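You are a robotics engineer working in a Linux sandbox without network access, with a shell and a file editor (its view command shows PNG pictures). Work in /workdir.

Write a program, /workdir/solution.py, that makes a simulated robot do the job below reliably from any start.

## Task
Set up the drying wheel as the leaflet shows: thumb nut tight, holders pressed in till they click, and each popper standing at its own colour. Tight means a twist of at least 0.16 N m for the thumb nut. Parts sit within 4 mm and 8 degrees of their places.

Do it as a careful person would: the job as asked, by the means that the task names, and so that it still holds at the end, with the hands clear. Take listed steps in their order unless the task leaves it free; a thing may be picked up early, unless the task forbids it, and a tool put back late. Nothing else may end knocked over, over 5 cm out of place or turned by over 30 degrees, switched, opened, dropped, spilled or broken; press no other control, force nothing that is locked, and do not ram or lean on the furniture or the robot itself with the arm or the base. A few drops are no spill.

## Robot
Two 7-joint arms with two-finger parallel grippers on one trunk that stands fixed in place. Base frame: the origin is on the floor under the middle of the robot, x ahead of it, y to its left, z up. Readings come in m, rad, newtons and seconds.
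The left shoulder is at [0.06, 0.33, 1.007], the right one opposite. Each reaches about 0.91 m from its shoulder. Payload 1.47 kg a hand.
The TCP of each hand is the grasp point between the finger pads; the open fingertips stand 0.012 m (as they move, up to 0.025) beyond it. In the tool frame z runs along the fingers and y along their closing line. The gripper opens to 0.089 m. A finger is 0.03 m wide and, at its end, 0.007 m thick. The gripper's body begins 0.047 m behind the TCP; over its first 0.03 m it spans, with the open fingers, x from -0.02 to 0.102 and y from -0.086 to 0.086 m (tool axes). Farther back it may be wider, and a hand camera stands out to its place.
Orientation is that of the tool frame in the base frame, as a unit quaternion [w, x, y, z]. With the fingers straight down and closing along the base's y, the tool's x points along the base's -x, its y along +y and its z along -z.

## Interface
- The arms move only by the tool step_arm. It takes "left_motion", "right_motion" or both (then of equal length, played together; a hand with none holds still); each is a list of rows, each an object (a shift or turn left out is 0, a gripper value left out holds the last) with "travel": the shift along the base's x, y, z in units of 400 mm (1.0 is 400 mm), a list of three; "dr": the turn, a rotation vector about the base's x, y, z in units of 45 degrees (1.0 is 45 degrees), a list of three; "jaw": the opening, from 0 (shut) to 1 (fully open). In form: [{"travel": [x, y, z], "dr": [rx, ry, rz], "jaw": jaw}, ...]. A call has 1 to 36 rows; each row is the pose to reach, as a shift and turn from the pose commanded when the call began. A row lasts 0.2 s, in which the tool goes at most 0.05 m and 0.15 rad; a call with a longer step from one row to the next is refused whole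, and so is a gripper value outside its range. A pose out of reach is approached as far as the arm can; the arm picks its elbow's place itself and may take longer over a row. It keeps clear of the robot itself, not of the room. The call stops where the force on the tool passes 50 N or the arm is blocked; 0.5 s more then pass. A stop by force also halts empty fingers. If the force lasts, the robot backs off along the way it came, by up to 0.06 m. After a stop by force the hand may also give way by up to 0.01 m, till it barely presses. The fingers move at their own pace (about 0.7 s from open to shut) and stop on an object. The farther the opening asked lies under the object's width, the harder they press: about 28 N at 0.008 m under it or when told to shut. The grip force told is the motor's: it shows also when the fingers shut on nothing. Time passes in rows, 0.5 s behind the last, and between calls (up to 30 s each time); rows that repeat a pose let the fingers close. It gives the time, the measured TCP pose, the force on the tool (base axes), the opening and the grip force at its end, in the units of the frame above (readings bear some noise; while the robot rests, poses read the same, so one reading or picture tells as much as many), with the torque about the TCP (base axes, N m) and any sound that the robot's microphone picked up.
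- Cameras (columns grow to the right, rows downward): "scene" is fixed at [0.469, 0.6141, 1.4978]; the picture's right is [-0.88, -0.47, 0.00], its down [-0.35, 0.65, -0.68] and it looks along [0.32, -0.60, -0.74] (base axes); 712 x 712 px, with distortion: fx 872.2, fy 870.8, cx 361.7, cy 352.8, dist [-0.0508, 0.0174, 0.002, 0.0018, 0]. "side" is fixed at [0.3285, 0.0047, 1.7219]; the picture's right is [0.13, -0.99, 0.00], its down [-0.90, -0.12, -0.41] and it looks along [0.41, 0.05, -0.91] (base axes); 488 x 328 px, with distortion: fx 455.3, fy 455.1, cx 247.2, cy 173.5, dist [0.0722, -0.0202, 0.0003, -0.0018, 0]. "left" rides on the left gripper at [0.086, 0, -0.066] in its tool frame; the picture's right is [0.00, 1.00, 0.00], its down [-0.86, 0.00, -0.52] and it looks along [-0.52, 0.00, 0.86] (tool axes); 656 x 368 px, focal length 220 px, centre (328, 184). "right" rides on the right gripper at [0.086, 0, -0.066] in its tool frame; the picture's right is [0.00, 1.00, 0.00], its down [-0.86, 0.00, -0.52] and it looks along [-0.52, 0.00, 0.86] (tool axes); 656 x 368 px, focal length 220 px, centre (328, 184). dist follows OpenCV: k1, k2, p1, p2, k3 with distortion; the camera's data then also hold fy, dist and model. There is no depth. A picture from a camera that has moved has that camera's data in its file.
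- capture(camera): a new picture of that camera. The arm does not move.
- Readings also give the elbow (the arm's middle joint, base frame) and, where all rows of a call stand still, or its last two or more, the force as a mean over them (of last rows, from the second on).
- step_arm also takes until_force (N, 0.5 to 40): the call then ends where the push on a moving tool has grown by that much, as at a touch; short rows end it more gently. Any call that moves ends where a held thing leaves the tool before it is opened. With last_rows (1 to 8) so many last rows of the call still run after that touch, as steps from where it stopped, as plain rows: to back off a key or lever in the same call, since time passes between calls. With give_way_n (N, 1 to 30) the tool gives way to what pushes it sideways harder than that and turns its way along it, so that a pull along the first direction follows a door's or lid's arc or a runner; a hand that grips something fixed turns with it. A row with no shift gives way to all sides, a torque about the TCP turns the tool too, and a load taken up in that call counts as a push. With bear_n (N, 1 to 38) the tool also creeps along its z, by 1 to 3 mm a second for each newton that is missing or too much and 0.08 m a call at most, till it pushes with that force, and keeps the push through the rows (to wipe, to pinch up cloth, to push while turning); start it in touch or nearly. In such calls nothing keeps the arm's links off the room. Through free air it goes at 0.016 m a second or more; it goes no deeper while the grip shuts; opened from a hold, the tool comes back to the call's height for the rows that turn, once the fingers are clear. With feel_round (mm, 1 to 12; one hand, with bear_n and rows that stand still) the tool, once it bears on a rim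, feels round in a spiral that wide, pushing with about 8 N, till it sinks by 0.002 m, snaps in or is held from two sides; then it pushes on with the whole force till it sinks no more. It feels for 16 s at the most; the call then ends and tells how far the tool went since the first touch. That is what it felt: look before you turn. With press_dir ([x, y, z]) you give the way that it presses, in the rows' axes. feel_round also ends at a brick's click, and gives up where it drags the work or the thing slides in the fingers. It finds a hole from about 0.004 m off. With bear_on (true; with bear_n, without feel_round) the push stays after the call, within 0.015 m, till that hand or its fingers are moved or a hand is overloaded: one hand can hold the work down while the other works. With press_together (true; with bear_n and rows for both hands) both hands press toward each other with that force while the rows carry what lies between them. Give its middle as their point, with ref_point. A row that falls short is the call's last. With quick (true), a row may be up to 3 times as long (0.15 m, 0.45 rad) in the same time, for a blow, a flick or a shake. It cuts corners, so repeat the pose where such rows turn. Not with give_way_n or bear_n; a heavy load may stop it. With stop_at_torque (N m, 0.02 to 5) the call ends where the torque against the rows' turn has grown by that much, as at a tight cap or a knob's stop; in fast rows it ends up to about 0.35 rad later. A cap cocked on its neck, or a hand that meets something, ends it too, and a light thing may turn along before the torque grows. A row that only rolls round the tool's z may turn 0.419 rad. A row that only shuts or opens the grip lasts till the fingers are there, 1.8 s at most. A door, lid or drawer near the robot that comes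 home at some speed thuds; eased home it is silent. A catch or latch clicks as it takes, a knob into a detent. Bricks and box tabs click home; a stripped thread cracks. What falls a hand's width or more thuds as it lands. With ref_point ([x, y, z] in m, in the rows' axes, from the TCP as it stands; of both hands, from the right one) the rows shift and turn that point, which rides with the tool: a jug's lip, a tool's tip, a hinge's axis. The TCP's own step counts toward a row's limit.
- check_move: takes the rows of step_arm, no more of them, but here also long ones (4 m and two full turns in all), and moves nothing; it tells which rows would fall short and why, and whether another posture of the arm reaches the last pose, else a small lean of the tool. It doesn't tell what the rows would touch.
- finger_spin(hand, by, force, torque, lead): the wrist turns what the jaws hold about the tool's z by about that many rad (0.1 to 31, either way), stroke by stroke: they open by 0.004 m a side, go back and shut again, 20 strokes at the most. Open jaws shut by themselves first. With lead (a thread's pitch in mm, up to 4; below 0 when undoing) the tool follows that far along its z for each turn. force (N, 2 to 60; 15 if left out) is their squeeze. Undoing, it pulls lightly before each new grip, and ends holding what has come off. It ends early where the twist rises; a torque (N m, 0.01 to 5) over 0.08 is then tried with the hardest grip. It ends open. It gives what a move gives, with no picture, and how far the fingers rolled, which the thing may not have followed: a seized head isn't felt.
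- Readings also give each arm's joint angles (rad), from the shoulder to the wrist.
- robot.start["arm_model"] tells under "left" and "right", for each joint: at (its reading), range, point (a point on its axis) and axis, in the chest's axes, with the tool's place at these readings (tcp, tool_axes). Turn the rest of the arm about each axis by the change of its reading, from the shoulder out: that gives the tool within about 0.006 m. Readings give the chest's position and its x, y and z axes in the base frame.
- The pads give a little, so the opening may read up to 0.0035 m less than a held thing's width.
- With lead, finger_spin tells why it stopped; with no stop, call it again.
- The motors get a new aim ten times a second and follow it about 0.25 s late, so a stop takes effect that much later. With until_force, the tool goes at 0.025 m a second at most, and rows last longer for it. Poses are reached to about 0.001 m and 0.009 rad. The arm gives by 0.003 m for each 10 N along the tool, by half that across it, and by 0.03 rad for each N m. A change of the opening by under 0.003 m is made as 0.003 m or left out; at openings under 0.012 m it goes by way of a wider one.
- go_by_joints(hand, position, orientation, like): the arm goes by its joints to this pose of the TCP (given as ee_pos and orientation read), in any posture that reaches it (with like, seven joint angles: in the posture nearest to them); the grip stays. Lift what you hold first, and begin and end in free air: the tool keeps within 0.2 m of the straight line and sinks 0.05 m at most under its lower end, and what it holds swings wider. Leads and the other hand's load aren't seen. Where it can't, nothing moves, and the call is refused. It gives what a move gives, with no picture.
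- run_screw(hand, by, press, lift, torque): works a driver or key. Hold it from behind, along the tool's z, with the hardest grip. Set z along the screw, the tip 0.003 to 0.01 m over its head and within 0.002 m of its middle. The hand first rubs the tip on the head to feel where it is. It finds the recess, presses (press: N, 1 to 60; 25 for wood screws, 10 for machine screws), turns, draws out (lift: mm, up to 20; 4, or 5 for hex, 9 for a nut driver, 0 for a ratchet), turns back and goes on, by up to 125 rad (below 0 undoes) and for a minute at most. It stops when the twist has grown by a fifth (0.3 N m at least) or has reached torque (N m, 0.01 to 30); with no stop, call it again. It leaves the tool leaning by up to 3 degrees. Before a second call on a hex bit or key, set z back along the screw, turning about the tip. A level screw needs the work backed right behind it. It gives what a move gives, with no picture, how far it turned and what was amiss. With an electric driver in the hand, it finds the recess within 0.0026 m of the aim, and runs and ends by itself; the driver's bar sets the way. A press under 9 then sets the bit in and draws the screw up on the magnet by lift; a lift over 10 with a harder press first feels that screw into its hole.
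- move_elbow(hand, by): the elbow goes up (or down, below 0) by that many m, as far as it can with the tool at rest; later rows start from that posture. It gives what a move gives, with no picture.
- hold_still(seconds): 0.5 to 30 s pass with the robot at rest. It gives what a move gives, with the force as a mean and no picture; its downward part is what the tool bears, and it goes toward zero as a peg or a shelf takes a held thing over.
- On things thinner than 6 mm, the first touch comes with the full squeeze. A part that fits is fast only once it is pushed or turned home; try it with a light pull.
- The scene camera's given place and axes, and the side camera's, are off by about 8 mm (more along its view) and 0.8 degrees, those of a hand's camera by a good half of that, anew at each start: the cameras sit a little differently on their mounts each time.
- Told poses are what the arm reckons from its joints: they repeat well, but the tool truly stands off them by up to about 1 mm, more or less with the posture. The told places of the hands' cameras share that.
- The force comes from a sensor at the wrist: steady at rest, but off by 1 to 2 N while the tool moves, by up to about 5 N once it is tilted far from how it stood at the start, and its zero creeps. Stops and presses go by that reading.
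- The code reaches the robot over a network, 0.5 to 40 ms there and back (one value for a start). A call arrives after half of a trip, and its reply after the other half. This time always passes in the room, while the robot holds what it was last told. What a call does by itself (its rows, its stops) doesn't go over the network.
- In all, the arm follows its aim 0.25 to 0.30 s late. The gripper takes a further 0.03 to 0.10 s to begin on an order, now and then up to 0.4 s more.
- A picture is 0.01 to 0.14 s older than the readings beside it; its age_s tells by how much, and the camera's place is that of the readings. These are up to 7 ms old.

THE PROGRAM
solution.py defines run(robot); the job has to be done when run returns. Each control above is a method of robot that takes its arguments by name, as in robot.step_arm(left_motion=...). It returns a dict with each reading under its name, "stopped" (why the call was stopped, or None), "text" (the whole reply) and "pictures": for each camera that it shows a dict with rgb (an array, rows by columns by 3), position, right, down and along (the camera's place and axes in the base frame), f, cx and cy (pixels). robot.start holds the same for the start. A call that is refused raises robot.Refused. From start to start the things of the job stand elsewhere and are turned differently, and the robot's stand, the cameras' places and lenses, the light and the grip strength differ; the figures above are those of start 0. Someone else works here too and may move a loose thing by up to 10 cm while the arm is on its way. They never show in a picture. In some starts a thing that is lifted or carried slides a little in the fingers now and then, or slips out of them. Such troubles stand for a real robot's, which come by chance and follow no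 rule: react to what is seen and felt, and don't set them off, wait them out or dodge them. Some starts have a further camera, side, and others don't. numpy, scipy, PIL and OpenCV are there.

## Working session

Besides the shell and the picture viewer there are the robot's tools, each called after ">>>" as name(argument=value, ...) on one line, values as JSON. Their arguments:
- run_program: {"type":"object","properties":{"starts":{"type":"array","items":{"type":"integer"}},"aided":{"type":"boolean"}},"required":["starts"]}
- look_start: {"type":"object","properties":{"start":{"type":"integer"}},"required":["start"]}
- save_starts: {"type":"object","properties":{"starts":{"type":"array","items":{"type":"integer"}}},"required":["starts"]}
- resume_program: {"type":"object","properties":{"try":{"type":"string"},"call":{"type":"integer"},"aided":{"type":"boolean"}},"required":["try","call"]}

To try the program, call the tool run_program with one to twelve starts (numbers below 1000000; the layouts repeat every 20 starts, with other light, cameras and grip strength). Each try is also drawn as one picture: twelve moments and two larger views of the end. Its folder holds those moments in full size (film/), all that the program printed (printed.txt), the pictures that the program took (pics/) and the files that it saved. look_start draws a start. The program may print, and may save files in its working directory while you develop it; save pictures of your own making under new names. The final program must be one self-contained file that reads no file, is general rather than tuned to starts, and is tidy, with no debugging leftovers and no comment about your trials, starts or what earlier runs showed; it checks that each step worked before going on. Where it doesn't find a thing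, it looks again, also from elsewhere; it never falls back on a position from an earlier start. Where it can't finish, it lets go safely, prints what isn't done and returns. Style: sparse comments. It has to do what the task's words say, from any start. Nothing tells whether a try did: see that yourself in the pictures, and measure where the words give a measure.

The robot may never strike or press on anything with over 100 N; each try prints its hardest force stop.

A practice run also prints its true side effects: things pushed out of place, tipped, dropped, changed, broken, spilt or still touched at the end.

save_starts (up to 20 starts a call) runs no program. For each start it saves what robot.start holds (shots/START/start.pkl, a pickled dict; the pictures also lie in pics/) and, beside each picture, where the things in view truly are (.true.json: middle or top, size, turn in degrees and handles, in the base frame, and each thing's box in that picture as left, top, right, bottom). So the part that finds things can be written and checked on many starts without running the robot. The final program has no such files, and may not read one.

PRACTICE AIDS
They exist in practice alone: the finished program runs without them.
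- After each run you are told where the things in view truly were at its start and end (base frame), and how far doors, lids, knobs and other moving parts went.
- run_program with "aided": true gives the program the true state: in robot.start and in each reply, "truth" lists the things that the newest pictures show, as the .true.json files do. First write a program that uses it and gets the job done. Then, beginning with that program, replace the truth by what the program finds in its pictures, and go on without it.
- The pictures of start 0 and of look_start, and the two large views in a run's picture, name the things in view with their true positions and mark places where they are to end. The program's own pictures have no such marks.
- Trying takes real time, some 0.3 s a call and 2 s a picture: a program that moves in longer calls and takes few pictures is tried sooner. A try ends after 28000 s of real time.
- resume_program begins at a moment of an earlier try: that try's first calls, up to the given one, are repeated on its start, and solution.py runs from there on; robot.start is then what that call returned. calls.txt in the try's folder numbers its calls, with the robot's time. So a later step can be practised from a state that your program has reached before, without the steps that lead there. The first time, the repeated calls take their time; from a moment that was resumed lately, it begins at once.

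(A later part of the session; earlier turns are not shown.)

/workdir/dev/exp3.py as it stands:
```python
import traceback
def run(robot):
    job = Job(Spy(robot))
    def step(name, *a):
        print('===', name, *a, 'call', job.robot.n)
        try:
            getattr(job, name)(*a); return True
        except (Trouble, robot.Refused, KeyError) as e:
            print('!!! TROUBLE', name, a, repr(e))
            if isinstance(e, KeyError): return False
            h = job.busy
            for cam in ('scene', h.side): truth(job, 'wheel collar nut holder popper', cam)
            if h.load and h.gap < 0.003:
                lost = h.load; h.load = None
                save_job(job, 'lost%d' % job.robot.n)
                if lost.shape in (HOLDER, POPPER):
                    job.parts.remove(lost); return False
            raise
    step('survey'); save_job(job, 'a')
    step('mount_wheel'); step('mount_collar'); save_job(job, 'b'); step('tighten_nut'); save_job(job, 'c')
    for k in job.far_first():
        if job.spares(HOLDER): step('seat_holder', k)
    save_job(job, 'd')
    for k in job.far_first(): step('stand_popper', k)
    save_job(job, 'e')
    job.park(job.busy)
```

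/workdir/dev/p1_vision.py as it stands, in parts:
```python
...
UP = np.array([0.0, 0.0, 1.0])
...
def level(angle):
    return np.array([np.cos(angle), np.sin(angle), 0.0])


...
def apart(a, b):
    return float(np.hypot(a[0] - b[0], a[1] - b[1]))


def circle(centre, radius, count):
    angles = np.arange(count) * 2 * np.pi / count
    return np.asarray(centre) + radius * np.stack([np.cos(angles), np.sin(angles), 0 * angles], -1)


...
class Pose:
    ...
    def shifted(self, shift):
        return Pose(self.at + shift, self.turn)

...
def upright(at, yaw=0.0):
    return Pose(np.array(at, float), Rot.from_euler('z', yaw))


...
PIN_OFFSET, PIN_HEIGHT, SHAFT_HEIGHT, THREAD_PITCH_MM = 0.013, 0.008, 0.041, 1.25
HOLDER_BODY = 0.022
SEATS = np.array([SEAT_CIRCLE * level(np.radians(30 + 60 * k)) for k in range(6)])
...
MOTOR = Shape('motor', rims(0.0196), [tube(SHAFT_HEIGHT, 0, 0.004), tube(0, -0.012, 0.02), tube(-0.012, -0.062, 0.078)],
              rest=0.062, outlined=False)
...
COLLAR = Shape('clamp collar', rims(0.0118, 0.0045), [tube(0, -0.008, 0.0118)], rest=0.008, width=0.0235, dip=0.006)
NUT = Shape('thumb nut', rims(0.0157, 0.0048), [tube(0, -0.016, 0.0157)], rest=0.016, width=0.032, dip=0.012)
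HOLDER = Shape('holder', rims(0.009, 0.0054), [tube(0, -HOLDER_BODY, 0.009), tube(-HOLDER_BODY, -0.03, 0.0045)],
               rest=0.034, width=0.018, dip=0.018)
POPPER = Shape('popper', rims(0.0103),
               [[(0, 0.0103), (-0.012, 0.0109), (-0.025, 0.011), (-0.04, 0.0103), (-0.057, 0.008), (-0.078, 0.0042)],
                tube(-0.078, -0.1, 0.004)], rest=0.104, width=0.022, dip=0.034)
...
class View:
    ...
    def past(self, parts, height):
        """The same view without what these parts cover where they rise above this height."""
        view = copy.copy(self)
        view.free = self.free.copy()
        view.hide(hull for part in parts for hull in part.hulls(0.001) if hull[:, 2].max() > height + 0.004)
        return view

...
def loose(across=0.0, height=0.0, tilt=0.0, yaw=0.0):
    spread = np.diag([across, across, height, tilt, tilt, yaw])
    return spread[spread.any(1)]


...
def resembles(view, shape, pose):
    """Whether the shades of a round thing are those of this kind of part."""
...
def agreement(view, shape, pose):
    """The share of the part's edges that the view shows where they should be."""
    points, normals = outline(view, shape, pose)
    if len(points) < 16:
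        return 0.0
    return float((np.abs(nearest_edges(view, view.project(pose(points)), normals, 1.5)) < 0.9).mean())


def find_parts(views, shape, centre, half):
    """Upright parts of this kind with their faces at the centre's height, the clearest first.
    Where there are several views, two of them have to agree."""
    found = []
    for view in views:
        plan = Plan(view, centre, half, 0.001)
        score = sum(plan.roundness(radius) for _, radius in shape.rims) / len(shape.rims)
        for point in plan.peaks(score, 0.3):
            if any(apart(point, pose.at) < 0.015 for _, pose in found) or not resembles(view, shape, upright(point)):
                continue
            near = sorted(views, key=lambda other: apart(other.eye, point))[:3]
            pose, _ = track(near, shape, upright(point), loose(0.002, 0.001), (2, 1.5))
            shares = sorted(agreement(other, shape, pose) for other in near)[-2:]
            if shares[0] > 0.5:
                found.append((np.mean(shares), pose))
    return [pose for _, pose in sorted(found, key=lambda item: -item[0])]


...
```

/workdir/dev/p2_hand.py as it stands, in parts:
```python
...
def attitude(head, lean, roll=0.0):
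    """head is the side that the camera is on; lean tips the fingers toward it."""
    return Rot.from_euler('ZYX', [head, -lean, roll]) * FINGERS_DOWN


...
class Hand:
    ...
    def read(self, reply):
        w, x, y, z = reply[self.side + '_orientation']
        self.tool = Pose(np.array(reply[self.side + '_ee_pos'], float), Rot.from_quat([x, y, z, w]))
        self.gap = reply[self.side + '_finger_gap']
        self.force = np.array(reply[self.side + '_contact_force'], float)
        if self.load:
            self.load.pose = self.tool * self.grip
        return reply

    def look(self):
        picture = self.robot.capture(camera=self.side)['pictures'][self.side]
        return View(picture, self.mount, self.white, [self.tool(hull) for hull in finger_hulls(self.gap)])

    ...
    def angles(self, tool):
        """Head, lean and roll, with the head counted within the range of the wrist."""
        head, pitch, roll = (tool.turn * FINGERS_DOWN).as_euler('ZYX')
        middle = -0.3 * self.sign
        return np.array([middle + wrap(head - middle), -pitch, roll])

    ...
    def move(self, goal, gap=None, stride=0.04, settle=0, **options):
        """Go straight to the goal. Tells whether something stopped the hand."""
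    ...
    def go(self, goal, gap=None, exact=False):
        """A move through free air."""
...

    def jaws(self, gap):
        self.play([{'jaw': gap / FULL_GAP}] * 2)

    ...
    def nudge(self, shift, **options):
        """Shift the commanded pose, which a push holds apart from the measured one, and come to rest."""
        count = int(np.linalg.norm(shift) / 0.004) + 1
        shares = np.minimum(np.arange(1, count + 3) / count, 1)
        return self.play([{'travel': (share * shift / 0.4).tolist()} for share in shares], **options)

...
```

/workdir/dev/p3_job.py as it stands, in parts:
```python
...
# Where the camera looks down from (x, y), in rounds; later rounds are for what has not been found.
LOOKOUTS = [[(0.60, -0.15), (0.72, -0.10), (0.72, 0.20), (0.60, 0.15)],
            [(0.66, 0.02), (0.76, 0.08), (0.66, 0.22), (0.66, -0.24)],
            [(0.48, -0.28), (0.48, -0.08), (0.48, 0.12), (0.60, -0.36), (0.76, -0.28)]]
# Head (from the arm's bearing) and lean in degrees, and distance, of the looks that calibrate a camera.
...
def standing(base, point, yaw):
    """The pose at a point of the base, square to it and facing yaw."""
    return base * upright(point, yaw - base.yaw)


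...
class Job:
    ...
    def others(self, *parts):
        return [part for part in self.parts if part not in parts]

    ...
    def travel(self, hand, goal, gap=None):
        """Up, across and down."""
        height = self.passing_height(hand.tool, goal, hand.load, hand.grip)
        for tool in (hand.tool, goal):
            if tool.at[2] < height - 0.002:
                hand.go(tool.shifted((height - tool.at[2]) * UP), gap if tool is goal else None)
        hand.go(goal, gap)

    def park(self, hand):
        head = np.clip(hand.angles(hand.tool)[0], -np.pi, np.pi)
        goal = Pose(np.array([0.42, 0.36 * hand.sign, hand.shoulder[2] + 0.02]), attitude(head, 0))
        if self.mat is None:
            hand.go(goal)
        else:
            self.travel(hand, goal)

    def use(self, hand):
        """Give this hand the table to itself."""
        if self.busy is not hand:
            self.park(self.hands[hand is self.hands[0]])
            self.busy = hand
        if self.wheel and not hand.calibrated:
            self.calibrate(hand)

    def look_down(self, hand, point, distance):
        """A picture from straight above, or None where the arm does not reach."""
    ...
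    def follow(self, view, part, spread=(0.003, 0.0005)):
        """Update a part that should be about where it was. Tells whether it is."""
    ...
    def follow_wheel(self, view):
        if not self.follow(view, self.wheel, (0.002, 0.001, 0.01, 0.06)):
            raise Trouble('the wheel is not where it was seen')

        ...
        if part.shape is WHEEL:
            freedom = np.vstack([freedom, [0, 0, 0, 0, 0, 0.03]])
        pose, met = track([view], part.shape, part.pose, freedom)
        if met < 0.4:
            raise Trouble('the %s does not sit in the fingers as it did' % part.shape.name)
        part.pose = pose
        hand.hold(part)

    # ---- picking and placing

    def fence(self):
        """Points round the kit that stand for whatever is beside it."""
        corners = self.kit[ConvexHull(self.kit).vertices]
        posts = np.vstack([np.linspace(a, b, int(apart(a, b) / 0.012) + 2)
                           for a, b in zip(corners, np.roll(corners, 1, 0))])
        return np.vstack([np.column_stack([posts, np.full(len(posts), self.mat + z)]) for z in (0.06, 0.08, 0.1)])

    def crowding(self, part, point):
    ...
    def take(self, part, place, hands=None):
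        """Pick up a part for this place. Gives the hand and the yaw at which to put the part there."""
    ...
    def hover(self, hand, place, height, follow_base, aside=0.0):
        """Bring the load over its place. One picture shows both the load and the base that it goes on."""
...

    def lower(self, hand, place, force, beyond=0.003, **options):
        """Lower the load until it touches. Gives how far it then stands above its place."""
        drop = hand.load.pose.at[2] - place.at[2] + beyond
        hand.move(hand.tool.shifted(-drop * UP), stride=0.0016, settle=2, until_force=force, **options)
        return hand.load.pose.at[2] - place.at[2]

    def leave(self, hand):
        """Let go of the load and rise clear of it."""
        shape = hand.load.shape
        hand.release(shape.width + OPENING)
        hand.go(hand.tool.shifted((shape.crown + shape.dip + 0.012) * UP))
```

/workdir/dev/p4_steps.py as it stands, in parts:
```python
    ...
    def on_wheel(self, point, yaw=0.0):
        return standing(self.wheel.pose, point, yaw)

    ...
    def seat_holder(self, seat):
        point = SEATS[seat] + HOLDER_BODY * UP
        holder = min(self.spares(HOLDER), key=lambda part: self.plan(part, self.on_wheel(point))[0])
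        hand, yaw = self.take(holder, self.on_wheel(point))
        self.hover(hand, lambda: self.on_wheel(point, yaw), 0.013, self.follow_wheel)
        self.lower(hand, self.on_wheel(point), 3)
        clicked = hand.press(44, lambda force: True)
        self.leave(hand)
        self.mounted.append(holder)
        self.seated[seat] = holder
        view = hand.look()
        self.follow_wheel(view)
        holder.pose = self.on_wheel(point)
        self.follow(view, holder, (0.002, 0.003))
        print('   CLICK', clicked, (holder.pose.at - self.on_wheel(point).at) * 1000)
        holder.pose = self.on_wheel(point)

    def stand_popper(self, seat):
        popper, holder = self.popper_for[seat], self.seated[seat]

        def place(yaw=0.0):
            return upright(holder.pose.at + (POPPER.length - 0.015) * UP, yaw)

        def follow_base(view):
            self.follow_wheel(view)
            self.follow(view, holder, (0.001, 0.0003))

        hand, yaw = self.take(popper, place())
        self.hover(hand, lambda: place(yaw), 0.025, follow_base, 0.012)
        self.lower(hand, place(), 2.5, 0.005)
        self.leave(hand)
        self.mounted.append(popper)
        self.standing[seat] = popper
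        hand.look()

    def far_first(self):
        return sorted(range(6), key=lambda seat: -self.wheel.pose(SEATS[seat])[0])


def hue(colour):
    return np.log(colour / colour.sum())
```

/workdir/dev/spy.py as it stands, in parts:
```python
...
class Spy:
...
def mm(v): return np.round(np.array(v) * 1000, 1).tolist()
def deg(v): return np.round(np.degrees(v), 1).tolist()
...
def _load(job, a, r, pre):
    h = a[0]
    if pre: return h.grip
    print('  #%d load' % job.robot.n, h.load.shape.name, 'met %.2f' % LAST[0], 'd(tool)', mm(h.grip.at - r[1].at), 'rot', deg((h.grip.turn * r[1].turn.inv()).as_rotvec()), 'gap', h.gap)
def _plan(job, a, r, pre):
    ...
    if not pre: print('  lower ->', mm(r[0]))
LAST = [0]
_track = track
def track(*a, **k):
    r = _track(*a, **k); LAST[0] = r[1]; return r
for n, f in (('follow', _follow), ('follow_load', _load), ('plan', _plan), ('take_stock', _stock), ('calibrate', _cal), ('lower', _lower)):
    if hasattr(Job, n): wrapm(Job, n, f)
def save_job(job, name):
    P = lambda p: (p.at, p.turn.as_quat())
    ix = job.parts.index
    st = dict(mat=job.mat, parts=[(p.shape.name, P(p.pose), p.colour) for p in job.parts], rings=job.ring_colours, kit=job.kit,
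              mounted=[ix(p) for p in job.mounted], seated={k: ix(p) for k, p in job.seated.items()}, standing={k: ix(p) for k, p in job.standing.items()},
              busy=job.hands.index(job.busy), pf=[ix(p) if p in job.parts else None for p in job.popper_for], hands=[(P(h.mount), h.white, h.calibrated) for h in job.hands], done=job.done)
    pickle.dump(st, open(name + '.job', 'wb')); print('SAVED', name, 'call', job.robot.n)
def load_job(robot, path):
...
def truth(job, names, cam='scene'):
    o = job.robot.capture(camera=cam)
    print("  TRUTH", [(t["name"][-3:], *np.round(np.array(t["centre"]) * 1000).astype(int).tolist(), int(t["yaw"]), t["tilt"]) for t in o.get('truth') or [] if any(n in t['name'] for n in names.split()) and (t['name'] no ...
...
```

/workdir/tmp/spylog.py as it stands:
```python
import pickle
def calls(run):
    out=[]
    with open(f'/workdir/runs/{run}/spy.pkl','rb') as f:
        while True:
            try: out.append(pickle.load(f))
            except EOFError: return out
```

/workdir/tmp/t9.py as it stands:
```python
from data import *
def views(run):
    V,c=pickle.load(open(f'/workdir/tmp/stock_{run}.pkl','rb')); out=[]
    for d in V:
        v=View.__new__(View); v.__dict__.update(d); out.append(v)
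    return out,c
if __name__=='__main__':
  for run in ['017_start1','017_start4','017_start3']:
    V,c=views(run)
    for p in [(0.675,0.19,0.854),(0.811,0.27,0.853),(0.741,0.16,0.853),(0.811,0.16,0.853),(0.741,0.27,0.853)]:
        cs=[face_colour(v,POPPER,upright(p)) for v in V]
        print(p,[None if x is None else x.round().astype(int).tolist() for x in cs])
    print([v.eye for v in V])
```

```bash
cd /workdir; python3 - <<'EOF'
def sub(f,a,b):
    s=open(f).read(); assert s.count(a)==1,(f,a,s.count(a)); open(f,'w').write(s.replace(a,b))
V,H,J,S='dev/p1_vision.py','dev/p2_hand.py','dev/p3_job.py','dev/p4_steps.py'
sub(V,'''            near = sorted(views, key=lambda other: apart(other.eye, point))[:3]
            pose, _ = track(near, shape, upright(point), loose(0.002, 0.001), (2, 1.5))
            shares = sorted(agreement(other, shape, pose) for other in near)[-2:]
''','''            near = sorted(views, key=lambda other: apart(other.eye, point))[:3]
            pose, _ = track(near, shape, upright(point), loose(0.002, 0.001), (2, 1.5))
            shares = sorted(agreement(other, shape, pose) * resembles(other, shape, pose) for other in near)[-2:]
''')
sub(J,'''LOOKOUTS = [[(0.60, -0.15), (0.72, -0.10), (0.72, 0.20), (0.60, 0.15)],
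            [(0.66, 0.02), (0.76, 0.08), (0.66, 0.22), (0.66, -0.24)],
''','''LOOKOUTS = [[(0.60, -0.15), (0.72, -0.15), (0.76, 0.05), (0.74, 0.18), (0.66, 0.24), (0.58, 0.18), (0.62, 0.02)],
''')
sub(J,'''        head = np.clip(hand.angles(hand.tool)[0], -np.pi, np.pi)
        goal = Pose(np.array([0.42, 0.36 * hand.sign, hand.shoulder[2] + 0.02]), attitude(head, 0))
        if self.mat is None:
            hand.go(goal)
        else:
            self.travel(hand, goal)
''','''        goal = Pose(hand.shoulder + 0.5 * level(0.3 * hand.sign) + 0.03 * UP, attitude(0, 0))
        if hand.tool.at[2] < goal.at[2] - 0.06:
            self.travel(hand, goal)
        if hand.joints[1] < 0:
            hand.unfold(goal)
        elif apart(hand.tool.at, goal.at) > 0.01:
            hand.go(goal)
''')
sub(J,'''            self.park(self.hands[hand is self.hands[0]])
            self.busy = hand
''','''            self.park(self.hands[hand is self.hands[0]])
            self.park(hand)
            self.busy = hand
''')
sub(H,'''        self.gap = reply[self.side + '_finger_gap']
''','''        self.gap, self.joints = reply[self.side + '_finger_gap'], reply[self.side + '_joint angles']
''')
sub(H,'''    def jaws(self, gap):''','''    def unfold(self, goal):
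        """Go to the goal in the posture that keeps the joints far from their ends over the table."""
        x, y, z, w = goal.turn.as_quat().tolist()
        self.read(self.robot.go_by_joints(hand=self.side, position=goal.at.tolist(), orientation=[w, x, y, z],
                                          like=[-0.3, 0.4, 0, 1.4, 0, 1.3, 0]))

    def jaws(self, gap):''')
sub(J,'''        drop = hand.load.pose.at[2] - place.at[2] + beyond
        hand.move(hand.tool.shifted(-drop * UP), stride=0.0016, settle=2, until_force=force, **options)
        return hand.load.pose.at[2] - place.at[2]
''','''        above = hand.load.pose.at[2] - place.at[2]
        for _ in range(5):
            stopped = hand.move(hand.tool.shifted(-(above + beyond) * UP), stride=0.0016, settle=2, until_force=force,
                                **options)
            before, above = above, hand.load.pose.at[2] - place.at[2]
            if not stopped or above < near or before - above < 0.0005:
                break
        return above
''')
sub(J,"def lower(self, hand, place, force, beyond=0.003, **options):","def lower(self, hand, place, force, beyond=0.003, near=0.003, **options):")
sub(S,"self.lower(hand, self.on_wheel(point), 3)\n","self.lower(hand, self.on_wheel(point), 3, near=0.01)\n")
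EOF
cat > dev/exp2.py <<'EOF'
def mine(job, hand, c, tag):
    t = job.robot.capture(camera=hand.side)['truth']
    print('   ', tag, [(x['name'][-3:], *np.round(np.array(x['centre']) * 1000).astype(int).tolist(), x['tilt']) for x in t if x['name'][-3:] in ('per', 'der') and apart(x['centre'], c) < 0.02 or x['name'][-3:] == 'eel'])
def lean_of(job, view, popper, holder, start=None):
    foot = holder.pose.at - 0.015 * UP
    p0 = start or upright(foot + 0.1 * UP)
    arm = p0.at - foot
    X, Y = np.eye(3)[:2]
    freedom = np.array([[*np.cross(0.04 * X, arm), *(0.04 * X)], [*np.cross(0.04 * Y, arm), *(0.04 * Y)], [0.0005, 0, 0, 0, 0, 0], [0, 0.0005, 0, 0, 0, 0], [0, 0, 0.0005, 0, 0, 0]])
    pose, met = track([view.past(job.others(popper), foot[2] + 0.11)], POPPER, p0, freedom, (8, 6, 4, 2.5, 1.5, 1.5))
    print('    LEAN met %.2f top off' % met, mm(pose.at - foot - 0.1 * UP), 'tilt', deg(pose.tilt))
    return pose
def run(robot):
    robot.start = {**pickle.load(open('/workdir/shots/4/start.pkl', 'rb')), **robot.hold_still(seconds=0.5)}
    job = load_job(Spy(robot), '/workdir/runs/017_start4/d.job')
    for k in job.far_first():
        print('=== popper', k)
        holder, popper = job.seated[k], job.popper_for[k]
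        place = lambda yaw=0: upright(holder.pose.at + 0.085 * UP, yaw)
        hand, yaw = job.take(popper, place())
        job.hover(hand, lambda: place(yaw), 0.015 + 0.010, lambda v: (job.follow_wheel(v), job.follow(v, holder, (0.001, 0.0003))), 0.012)
        r = job.lower(hand, place(yaw), 2.5, 0.005)
        c = holder.pose.at
        mine(job, hand, c, 'held')
        v = hand.look(); job.follow_wheel(v)
        p = lean_of(job, v, popper, holder)
        hand.nudge((place().at - p.at) * [0.8, 0.8, 0] + 0.0007 * UP)
        print('  force', hand.force)
        mine(job, hand, c, 'nudged')
        job.leave(hand); job.mounted += [popper]; job.standing[k] = popper
        mine(job, hand, c, 'left')
        v = hand.look(); job.follow_wheel(v)
        popper.pose = lean_of(job, v, popper, holder)
    v = job.look_down(hand, job.wheel.pose.at, 0.26); job.follow_wheel(v)
    for k in job.far_first(): lean_of(job, v, job.standing[k], job.seated[k]); mine(job, hand, job.seated[k].pose.at, 'end')
    save_job(job, 'e')
    job.park(hand); print(hand.joints)
EOF
./build.sh dev/spy.py dev/exp2.py; cd tmp; cat > t10.py <<'EOF'
from t9 import *
for run in ['017_start1','017_start2','017_start3','017_start4']:
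    V,c=views(run)
    for sh in (MOTOR,COLLAR,NUT,HOLDER,POPPER):
        print(run,sh.name,[np.round(p.at[:2]*1000).astype(int).tolist() for p in find_parts(V,sh,(c[0],c[1],c[2]-0.104+sh.rest),0.42)])
EOF
python3 t10.py
```

```text
017_start1 motor [[675, 25]]
017_start1 clamp collar [[595, -109]]
017_start1 thumb nut [[595, -184]]
017_start1 holder [[656, 161], [586, 271], [656, 216], [586, 161], [586, 216], [656, 271]]
017_start1 popper [[742, 161], [811, 161], [741, 216], [812, 216]]
017_start2 motor [[676, 26]]
017_start2 clamp collar [[595, -109]]
017_start2 thumb nut [[595, -184]]
017_start2 holder [[655, 271], [585, 215], [655, 216], [585, 271], [655, 160], [585, 160]]
017_start2 popper [[741, 161], [810, 271], [740, 271], [811, 161], [810, 216], [741, 215]]
017_start3 motor [[675, 26]]
017_start3 clamp collar [[595, -109]]
017_start3 thumb nut [[595, -184], [585, 278]]
017_start3 holder [[655, 215], [585, 161], [655, 161], [585, 271], [655, 270], [585, 216]]
017_start3 popper [[740, 161], [741, 216], [810, 271], [740, 271], [810, 216], [811, 161]]
017_start4 motor [[676, 25]]
017_start4 clamp collar [[596, -110]]
017_start4 thumb nut [[597, -185], [455, 159]]
017_start4 holder [[586, 215], [655, 214], [656, 270], [656, 160], [586, 269], [586, 159]]
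017_start4 popper [[741, 160], [741, 215], [741, 270], [811, 160]]
```

>>> resume_program(try="017_start4", call=283, aided=true)

```text
start 4: the program ran to its end; ended at 696 s after 171 calls; force stops 0; side effects: none; picture: runs/018_start4/film.png
truly, at the start (base frame, m): turner motor middle [0.676, 0.025, 0.801], turned -90.0 degrees; drying wheel middle [0.756, -0.155, 0.761], turned -150.0 degrees; clamp collar middle [0.596, -0.11, 0.753], turned -90.0 degrees; popper middle [0.741, 0.215, 0.806], turned 60.0 degrees; popper middle [0.811, 0.27, 0.806], turned 85.0 degrees; popper middle [0.741, 0.16, 0.806], turned 110.0 degrees; popper middle [0.811, 0.16, 0.806], turned 60.0 degrees; popper middle [0.811, 0.215, 0.806], turned 85.0 degrees; popper middle [0.741, 0.27, 0.806], turned 110.0 degrees; thumb nut middle [0.596, -0.185, 0.757], turned -90.0 degrees; lure holder middle [0.656, 0.27, 0.768], turned -90.0 degrees; lure holder middle [0.656, 0.215, 0.768], turned -90.0 degrees; lure holder middle [0.656, 0.16, 0.768], turned -90.0 degrees; lure holder middle [0.586, 0.27, 0.768], turned -90.0 degrees; lure holder middle [0.586, 0.215, 0.768], turned -90.0 degrees; lure holder middle [0.586, 0.16, 0.768], turned -90.0 degrees
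truly, at the end (base frame, m): turner motor middle [0.676, 0.025, 0.801], turned -90.0 degrees; drying wheel middle [0.676, 0.025, 0.823], turned -94.0 degrees; clamp collar middle [0.676, 0.025, 0.839], turned -120.0 degrees; popper middle [0.671, -0.04, 0.879], turned 97.0 degrees; popper middle [0.73, -0.012, 0.879], turned 101.0 degrees; popper middle [0.735, 0.053, 0.879], turned 150.0 degrees; popper middle [0.68, 0.089, 0.879], turned 20.0 degrees; popper middle [0.625, 0.059, 0.879], turned 67.0 degrees; popper middle [0.618, -0.004, 0.879], turned 64.0 degrees; thumb nut middle [0.676, 0.025, 0.851], turned -64.0 degrees; lure holder middle [0.622, 0.061, 0.827], turned -51.0 degrees; lure holder middle [0.73, -0.011, 0.826], turned -118.0 degrees; lure holder middle [0.671, -0.04, 0.826], turned -107.0 degrees; lure holder middle [0.617, -0.004, 0.826], turned -56.0 degrees; lure holder middle [0.734, 0.053, 0.826], turned -76.0 degrees; lure holder middle [0.68, 0.09, 0.826], turned -125.0 degrees
25, 823, 0), ('per', 621, 60, 879, 1), ('der', 621, 60, 827, 1)]
  #135 follow wheel True met 0.99 [675.7, 25.6, 819.5] d [-0.3, 0.2, 0.3] yaw 178.1 tilt 0.1
    LEAN met 0.55 top off [-0.0, 0.5, -0.1] tilt 0.3
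=== popper 0
PLAN popper [741.3, 270.2, 852.8] -> [618.3, -5.0, 926.5] cost 0.52 left [12.0, -5.0, -51.0]
  #139 follow popper True met 0.78 [741.5, 269.5, 853.0] d [0.2, -0.7, 0.3] yaw 0.0 tilt 0.0
  #143 follow popper True met 0.63 [741.6, 269.5, 852.9] d [0.1, -0.0, -0.1] yaw 0.0 tilt 0.0
  #149 load popper met 0.62 d(tool) [-1.2, -0.4, 0.1] rot [-0.0, 0.7, -0.0] gap 0.022
  #149 follow wheel True met 0.98 [675.4, 25.6, 819.2] d [-0.3, -0.0, -0.2] yaw 178.2 tilt 0.3
  #149 follow holder True met 0.76 [618.3, -5.3, 841.5] d [0.1, -0.2, -0.0] yaw 0.7 tilt 0.3
  #152 l 685.7 {'until_force': 2.5} [0.6168, -0.0045, 0.9202] F [0.1, 0.5, 1.3] M [-0.1, 0.01, 0.0] gap 0.022 TOUCH 19 
  lower -> -0.8
    held [('eel', 676, 25, 823, 0), ('per', 619, -5, 879, 1), ('der', 618, -5, 826, 1)]
  #154 follow wheel True met 0.99 [675.4, 25.4, 818.7] d [0.0, -0.2, -0.5] yaw 178.2 tilt 0.2
    LEAN met 0.58 top off [0.4, -1.6, -0.3] tilt 0.9
  force [0.1 0.1 0.2]
    nudged [('eel', 676, 25, 823, 0), ('per', 618, -4, 880, 1), ('der', 617, -4, 826, 0)]
    left [('eel', 676, 25, 823, 0), ('per', 618, -4, 879, 0), ('der', 617, -4, 826, 0)]
  #160 follow wheel True met 0.96 [675.5, 25.2, 819.0] d [0.1, -0.2, 0.3] yaw 176.3 tilt 0.2
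    LEAN met 0.64 top off [-0.2, -0.7, -0.3] tilt 0.3
  #163 follow wheel True met 0.98 [675.8, 24.8, 819.3] d [0.4, -0.3, 0.2] yaw 176.2 tilt 0.2
    LEAN met 0.68 top off [0.3, -0.1, 0.0] tilt 0.1
    end [('eel', 676, 25, 823, 0), ('per', 735, 53, 879, 1), ('der', 734, 53, 826, 0)]
    LEAN met 0.69 top off [-0.4, 0.1, 0.1] tilt 0.2
    end [('eel', 676, 25, 823, 0), ('per', 730, -12, 879, 0), ('der', 730, -11, 826, 0)]
    LEAN met 0.71 top off [-0.0, -1.8, -0.1] tilt 0.9
    end [('eel', 676, 25, 823, 0), ('per', 680, 89, 879, 1), ('der', 680, 90, 826, 1)]
    LEAN met 0.59 top off [-0.0, 1.0, -0.2] tilt 0.5
    end [('eel', 676, 25, 823, 0), ('per', 671, -40, 879, 0), ('der', 671, -40, 826, 0)]
    LEAN met 0.49 top off [5.4, -3.1, -0.2] tilt 3.5
    end [('eel', 676, 25, 823, 0), ('per', 625, 59, 879, 5), ('der', 622, 61, 827, 1)]
    LEAN met 0.75 top off [0.6, 0.1, 0.1] tilt 0.3
    end [('eel', 676, 25, 823, 0), ('per', 618, -4, 879, 0), ('der', 617, -4, 826, 0)]
SAVED e call 169
[-0.066, 0.068, -0.239, 1.761, 0.007, 1.311, -0.307]
```

```bash
cd /workdir; cut -c1-170 runs/018_start4/printed.txt | grep -v "follow popper\|follow holder True\|follow wheel True" | head -90
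```

```text
=== popper 3
PLAN popper [741.3, 160.4, 853.3] -> [732.9, 55.1, 926.0] cost 0.62 left [12.0, -64.0, -22.2]
  #14 load popper met 0.74 d(tool) [-0.8, -0.5, 1.3] rot [-0.5, 0.7, -0.0] gap 0.022
  #17 l 530.7 {'until_force': 2.5} [0.732, 0.0553, 0.9194] F [0.0, 0.4, 1.1] M [-0.1, 0.02, 0.0] gap 0.022 TOUCH 20 
  lower -> -1.8
    held [('eel', 676, 25, 823, 0), ('per', 735, 55, 879, 0), ('der', 734, 55, 826, 1)]
    LEAN met 0.64 top off [0.6, -0.3, -0.4] tilt 0.3
  force [0.  0.3 0.8]
    nudged [('eel', 676, 25, 823, 0), ('per', 735, 55, 879, 1), ('der', 734, 55, 826, 1)]
    left [('eel', 676, 25, 823, 0), ('per', 735, 55, 879, 1), ('der', 734, 55, 826, 1)]
    LEAN met 0.58 top off [0.9, 0.2, -0.3] tilt 0.5
=== popper 2
PLAN popper [811.5, 269.8, 853.2] -> [730.3, -10.2, 925.3] cost 1.59 left [28.0, -14.6, 3.1]
  #39 load popper met 0.80 d(tool) [-1.3, -0.3, 2.0] rot [-0.0, 0.0, -0.0] gap 0.0216
  #42 l 559.7 {'until_force': 2.5} [0.7255, -0.0108, 0.9208] F [0.0, 0.4, 1.5] M [-0.09, 0.0, -0.02] gap 0.0216 TOUCH 20 
  lower -> -1.6
    held [('eel', 676, 25, 823, 0), ('per', 731, -10, 879, 0), ('der', 731, -10, 826, 1)]
    LEAN met 0.63 top off [0.4, -0.3, -0.3] tilt 0.2
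  force [-0.1  0.4  1.1]
    nudged [('eel', 676, 25, 823, 0), ('per', 731, -10, 879, 0), ('der', 731, -10, 826, 0)]
    left [('eel', 676, 25, 823, 0), ('per', 731, -10, 879, 0), ('der', 731, -10, 826, 0)]
    LEAN met 0.53 top off [0.6, -0.2, -0.2] tilt 0.3
=== popper 4
PLAN popper [810.9, 160.5, 853.5] -> [678.1, 89.3, 925.5] cost 1.41 left [28.0, 17.3, -21.3]
PLAN popper [811.3, 160.0, 853.3] -> [678.1, 89.3, 925.5] cost 1.30 left [28.0, 17.3, -21.3]
  #71 load popper met 0.82 d(tool) [-1.0, -0.6, 1.4] rot [0.0, 0.5, -0.0] gap 0.022
  #74 l 596.3 {'until_force': 2.5} [0.6743, 0.091, 0.9209] F [0.1, 0.4, 1.4] M [-0.08, 0.0, -0.01] gap 0.022 TOUCH 19 
  lower -> -1.9
    held [('eel', 676, 25, 823, 1), ('per', 680, 89, 879, 0), ('der', 679, 90, 826, 0)]
    LEAN met 0.56 top off [1.1, -0.8, -0.3] tilt 0.7
  force [0.2 0.6 0.6]
    nudged [('eel', 676, 25, 823, 0), ('per', 679, 90, 879, 1), ('der', 679, 90, 826, 1)]
    left [('eel', 676, 25, 823, 0), ('per', 679, 89, 879, 1), ('der', 679, 90, 826, 1)]
    LEAN met 0.45 top off [0.6, -0.8, -0.2] tilt 0.5
=== popper 1
PLAN popper [741.5, 215.4, 852.5] -> [673.6, -40.5, 925.8] cost 1.06 left [24.0, -69.5, -31.1]
  #96 load popper met 0.85 d(tool) [-0.9, -0.5, 1.0] rot [-0.3, 0.6, 0.0] gap 0.022
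  #99 l 625.8 {'until_force': 2.5} [0.6694, -0.0385, 0.9201] F [0.2, 0.8, 1.4] M [-0.1, 0.04, -0.03] gap 0.022 TOUCH 21 
  lower -> -1.9
    held [('eel', 676, 25, 823, 0), ('per', 674, -40, 879, 1), ('der', 673, -40, 826, 0)]
    LEAN met 0.47 top off [1.0, -1.1, -0.3] tilt 0.7
  force [ 0.4 -0.5  0.8]
    nudged [('eel', 676, 25, 823, 0), ('per', 673, -39, 879, 1), ('der', 673, -40, 826, 0)]
    left [('eel', 676, 25, 823, 0), ('per', 673, -39, 879, 0), ('der', 673, -40, 826, 0)]
    LEAN met 0.45 top off [-0.4, -0.1, -0.2] tilt 0.2
=== popper 5
PLAN popper [810.4, 215.1, 853.5] -> [620.6, 60.1, 925.6] cost 1.11 left [28.0, -8.7, -25.7]
  #121 load popper met 0.66 d(tool) [-0.9, 0.1, 1.4] rot [0.1, 1.5, 0.0] gap 0.022
  #123 load popper met 0.80 d(tool) [-0.5, 0.0, 0.1] rot [-0.1, 0.6, 0.0] gap 0.022
  #126 l 655.2 {'until_force': 2.5} [0.6185, 0.0612, 0.9353] F [1.3, -0.1, 1.0] M [-0.12, -0.02, -0.02] gap 0.022 TOUCH 12 
  #127 l 657.9 {'until_force': 2.5} [0.618, 0.061, 0.922] F [0.5, 0.4, 1.2] M [-0.11, 0.03, -0.03] gap 0.022 TOUCH 11 
  lower -> -1.8
    held [('eel', 676, 25, 823, 0), ('per', 622, 60, 879, 2), ('der', 621, 60, 827, 1)]
    LEAN met 0.64 top off [1.4, -0.5, -0.3] tilt 0.8
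  force [ 1.4 -0.2  0.8]
    nudged [('eel', 676, 25, 823, 0), ('per', 621, 60, 879, 1), ('der', 621, 60, 827, 1)]
    left [('eel', 676, 25, 823, 0), ('per', 621, 60, 879, 1), ('der', 621, 60, 827, 1)]
    LEAN met 0.55 top off [-0.0, 0.5, -0.1] tilt 0.3
=== popper 0
PLAN popper [741.3, 270.2, 852.8] -> [618.3, -5.0, 926.5] cost 0.52 left [12.0, -5.0, -51.0]
  #149 load popper met 0.62 d(tool) [-1.2, -0.4, 0.1] rot [-0.0, 0.7, -0.0] gap 0.022
  #152 l 685.7 {'until_force': 2.5} [0.6168, -0.0045, 0.9202] F [0.1, 0.5, 1.3] M [-0.1, 0.01, 0.0] gap 0.022 TOUCH 19 
  lower -> -0.8
    held [('eel', 676, 25, 823, 0), ('per', 619, -5, 879, 1), ('der', 618, -5, 826, 1)]
    LEAN met 0.58 top off [0.4, -1.6, -0.3] tilt 0.9
  force [0.1 0.1 0.2]
    nudged [('eel', 676, 25, 823, 0), ('per', 618, -4, 880, 1), ('der', 617, -4, 826, 0)]
    left [('eel', 676, 25, 823, 0), ('per', 618, -4, 879, 0), ('der', 617, -4, 826, 0)]
    LEAN met 0.64 top off [-0.2, -0.7, -0.3] tilt 0.3
    LEAN met 0.68 top off [0.3, -0.1, 0.0] tilt 0.1
    end [('eel', 676, 25, 823, 0), ('per', 735, 53, 879, 1), ('der', 734, 53, 826, 0)]
    LEAN met 0.69 top off [-0.4, 0.1, 0.1] tilt 0.2
    end [('eel', 676, 25, 823, 0), ('per', 730, -12, 879, 0), ('der', 730, -11, 826, 0)]
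    LEAN met 0.71 top off [-0.0, -1.8, -0.1] tilt 0.9
    end [('eel', 676, 25, 823, 0), ('per', 680, 89, 879, 1), ('der', 680, 90, 826, 1)]
    LEAN met 0.59 top off [-0.0, 1.0, -0.2] tilt 0.5
    end [('eel', 676, 25, 823, 0), ('per', 671, -40, 879, 0), ('der', 671, -40, 826, 0)]
    LEAN met 0.49 top off [5.4, -3.1, -0.2] tilt 3.5
    end [('eel', 676, 25, 823, 0), ('per', 625, 59, 879, 5), ('der', 622, 61, 827, 1)]
    LEAN met 0.75 top off [0.6, 0.1, 0.1] tilt 0.3
    end [('eel', 676, 25, 823, 0), ('per', 618, -4, 879, 0), ('der', 617, -4, 826, 0)]
SAVED e call 169
[-0.066, 0.068, -0.239, 1.761, 0.007, 1.311, -0.307]
```

```bash
cd /workdir/tmp; cat > t11.py <<'EOF'
from spylog import calls
import numpy as np,sys
c=calls('018_start4')
for i,(n,k,o) in enumerate(c):
    if i>128 and n=='capture':
        print(i,o.get('t'),[(x['name'][-3:],x['centre'],x['tilt'],x['yaw']) for x in o['truth'] if x['name'][-3:] in('per','eel') and (np.hypot(x['centre'][0]-.622,x['centre'][1]-.06)<.015 or x['name'][-1]=='l')])
    elif i>128: print(i,o['t'],o['left_ee_pos'],o['left_finger_gap'],o['left_contact_force'])
EOF
python3 t11.py
```

```text
129 None [('eel', [0.676, 0.025, 0.823], 0, -92.0), ('per', [0.622, 0.06, 0.879], 2, 68.0)]
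130 659.1 [0.6169, 0.0616, 0.9223] 0.022 [1.4, -0.2, 0.8]
131 None [('eel', [0.676, 0.025, 0.823], 0, -92.0), ('per', [0.621, 0.06, 0.879], 1, 69.0)]
132 660.3 [0.6165, 0.0617, 0.9225] 0.0396 [-0.1, 0.6, 0.2]
133 661.5 [0.616, 0.0618, 0.9688] 0.0396 [0.1, 0.7, 0.4]
134 None [('eel', [0.676, 0.025, 0.823], 0, -92.0), ('per', [0.621, 0.06, 0.879], 1, 69.0)]
135 None [('eel', [0.676, 0.025, 0.823], 0, -92.0), ('per', [0.621, 0.06, 0.879], 1, 69.0)]
136 662.6 [0.6159, 0.0617, 0.9711] 0.0396 [0.1, 0.3, 0.2]
137 664.8 [0.739, 0.2707, 0.9713] 0.0396 [0.1, 0.7, 0.0]
138 665.9 [0.739, 0.2703, 0.8923] 0.0396 [-0.1, 0.6, 0.2]
139 None [('eel', [0.676, 0.025, 0.823], 0, -92.0), ('per', [0.621, 0.06, 0.879], 1, 69.0)]
140 667.1 [0.7394, 0.2695, 0.8926] 0.0396 [-0.1, 0.6, 0.4]
141 668.1 [0.7382, 0.2703, 0.8925] 0.0396 [-0.1, 0.7, 0.4]
142 671.0 [0.7383, 0.2696, 0.847] 0.0396 [0.0, 0.6, 0.4]
143 None [('eel', [0.676, 0.025, 0.823], 0, -92.0), ('per', [0.621, 0.06, 0.879], 1, 69.0)]
144 672.2 [0.7383, 0.2695, 0.8471] 0.022 [-0.1, 0.5, 0.3]
145 673.6 [0.7385, 0.2693, 0.8717] 0.022 [-0.2, 0.4, 0.0]
146 675.5 [0.7386, 0.2696, 1.0356] 0.022 [0.0, 0.7, 0.1]
147 677.8 [0.6088, 0.0061, 1.0354] 0.022 [-0.3, 0.4, 0.1]
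148 679.2 [0.6085, 0.0069, 0.9456] 0.022 [-0.1, 0.6, 0.5]
149 None [('eel', [0.676, 0.025, 0.823], 0, -92.0), ('per', [0.621, 0.06, 0.879], 1, 69.0)]
150 680.4 [0.6166, -0.0031, 0.9458] 0.022 [-0.1, 0.9, 0.3]
151 681.4 [0.6171, -0.0042, 0.9459] 0.022 [-0.1, 0.7, 0.1]
152 685.7 [0.6168, -0.0045, 0.9202] 0.022 [0.1, 0.5, 1.3]
153 None [('eel', [0.676, 0.025, 0.823], 0, -92.0), ('per', [0.624, 0.06, 0.879], 3, 69.0)]
154 None [('eel', [0.676, 0.025, 0.823], 0, -92.0), ('per', [0.624, 0.059, 0.879], 4, 69.0)]
155 687.0 [0.616, -0.0029, 0.921] 0.022 [0.1, 0.1, 0.2]
156 None [('eel', [0.676, 0.025, 0.823], 0, -94.0), ('per', [0.625, 0.06, 0.879], 5, 67.0)]
157 688.2 [0.616, -0.0029, 0.921] 0.0396 [0.0, 0.5, 0.4]
158 689.3 [0.6167, -0.0023, 0.967] 0.0396 [0.0, 0.5, 0.2]
159 None [('eel', [0.676, 0.025, 0.823], 0, -94.0), ('per', [0.625, 0.059, 0.879], 5, 67.0)]
160 None [('eel', [0.676, 0.025, 0.823], 0, -94.0), ('per', [0.625, 0.059, 0.879], 5, 67.0)]
161 690.4 [0.6164, -0.0033, 0.9707] 0.0396 [0.0, 0.5, 0.4]
162 692.8 [0.6376, 0.0344, 0.9781] 0.0887 [-0.2, 0.6, 0.4]
163 None [('eel', [0.676, 0.025, 0.823], 0, -94.0), ('per', [0.625, 0.059, 0.879], 5, 67.0)]
164 None [('eel', [0.676, 0.025, 0.823], 0, -94.0), ('per', [0.625, 0.059, 0.879], 5, 67.0)]
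165 None [('eel', [0.676, 0.025, 0.823], 0, -94.0), ('per', [0.625, 0.059, 0.879], 5, 67.0)]
166 None [('eel', [0.676, 0.025, 0.823], 0, -94.0), ('per', [0.625, 0.059, 0.879], 5, 67.0)]
167 None [('eel', [0.676, 0.025, 0.823], 0, -94.0), ('per', [0.625, 0.059, 0.879], 5, 67.0)]
168 None [('eel', [0.676, 0.025, 0.823], 0, -94.0), ('per', [0.625, 0.059, 0.879], 5, 67.0)]
169 None [('eel', [0.676, 0.025, 0.823], 0, -94.0), ('per', [0.625, 0.059, 0.879], 5, 67.0)]
170 696.4 [0.5369, 0.4779, 1.0371] 0.0887 [-0.1, 0.7, 0.1]
```

```bash
cd /workdir; python3 - <<'EOF'
def sub(f,a,b):
    s=open(f).read(); assert s.count(a)==1,(f,a,s.count(a)); open(f,'w').write(s.replace(a,b))
V,H,J,S='dev/p1_vision.py','dev/p2_hand.py','dev/p3_job.py','dev/p4_steps.py'
sub(J,'''    # ---- picking and placing
''','''    def follow_popper(self, view, seat, swings=1):
        """Measure how a popper leans in its holder. Gives how far its top is off, or None if it is not there."""
        popper = self.popper_for[seat]
        foot = upright(self.seated[seat].pose.at - PEG_DEPTH * UP)
        view = view.past(self.others(popper), foot.at[2] + POPPER.length + 0.01)
        freedom = np.vstack([[[*np.cross(axis, POPPER.length * UP), *axis] for axis in 0.05 * np.eye(3)[:2]],
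                             loose(0.0005, 0.0005)])
        leans = [np.zeros(3), *circle((0, 0, 0), 0.07, 6)][:swings]
        starts = [foot * Pose(np.zeros(3), Rot.from_rotvec(lean)) * upright(POPPER.length * UP) for lean in leans]
        pose, met = max((track([view], POPPER, start, freedom, (6, 4, 2.5, 1.5, 1.5)) for start in starts),
                        key=lambda fit: fit[1])
        if met < 0.35:
            return None
        popper.pose = pose
        return (pose.at - foot.at) * (1, 1, 0)

    # ---- picking and placing
''')
sub(V,"HOLDER_BODY = 0.022","HOLDER_BODY, PEG_DEPTH = 0.022, 0.015")
sub(S,"POPPER.length - 0.015","POPPER.length - PEG_DEPTH")
sub(S,'''        self.lower(hand, place(), 2.5, 0.005)
        self.leave(hand)
        self.mounted.append(popper)
        self.standing[seat] = popper
        hand.look()
''','''        self.lower(hand, place(), 2.5, 0.005)
        view = hand.look()
        self.follow_wheel(view)
        off, across = self.follow_popper(view, seat), level(yaw)
        hand.nudge(0.0007 * UP - (0 if off is None else 0.8 * (off @ across) * across))
        self.leave(hand)
        self.mounted.append(popper)
        self.standing[seat] = popper
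        view = hand.look()
        self.follow_wheel(view)
        self.follow_popper(view, seat, 7)
''')
sub('dev/spy.py',"LAST = [0]","""def _pop(job, a, r, pre):
    if not pre: print('  #%d lean' % job.robot.n, a[1], None if r[0] is None else mm(r[0][:2]))
LAST = [0]""")
sub('dev/spy.py',"('lower', _lower)):","('lower', _lower), ('follow_popper', _pop)):")
sub('dev/spy.py',"print('  #%d load' % job.robot.n, h.load.shape.name, 'met %.2f' % LAST[0], 'd(tool)', mm(h.grip.at - r[1].at), 'rot', deg((h.grip.turn * r[1].turn.inv()).as_rotvec()), 'gap', h.gap)",
"""t = min(job.robot.truth or [], key=lambda t: np.linalg.norm(np.array(t['centre']) - h.load.pose.at), default=None)
    mid = h.load.pose((0, 0, (h.load.shape.crown + (0.006 if h.load.shape is POPPER else 0) - h.load.shape.length) / 2))
    print('  #%d load' % job.robot.n, h.load.shape.name, 'met %.2f' % LAST[0], 'd(tool)', mm(h.grip.at - r[1].at), 'rot', deg((h.grip.turn * r[1].turn.inv()).as_rotvec()), 'gap', h.gap, t and ('ERR', mm(mid - t['centre']), t['tilt']))""")
sub('dev/exp3.py',"    job.park(job.busy)\n","""    v = job.look_down(job.busy, job.wheel.pose.at, 0.26); job.follow_wheel(v)
    for k in job.standing: job.follow_popper(v, k, 7)
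    truth(job, 'wheel collar nut holder popper', job.busy.side)
    job.park(job.busy)
""")
sub('dev/exp3.py',"""            raise
""","""            print('ABORT'); raise SystemExit
""")
sub('dev/exp3.py',"def run(robot):\n","def run(robot):\n    try: run2(robot)\n    except SystemExit: pass\n    print('.' * 2500)\ndef run2(robot):\n")
EOF
./build.sh dev/spy.py dev/exp3.py
```

```text
(no output)
```

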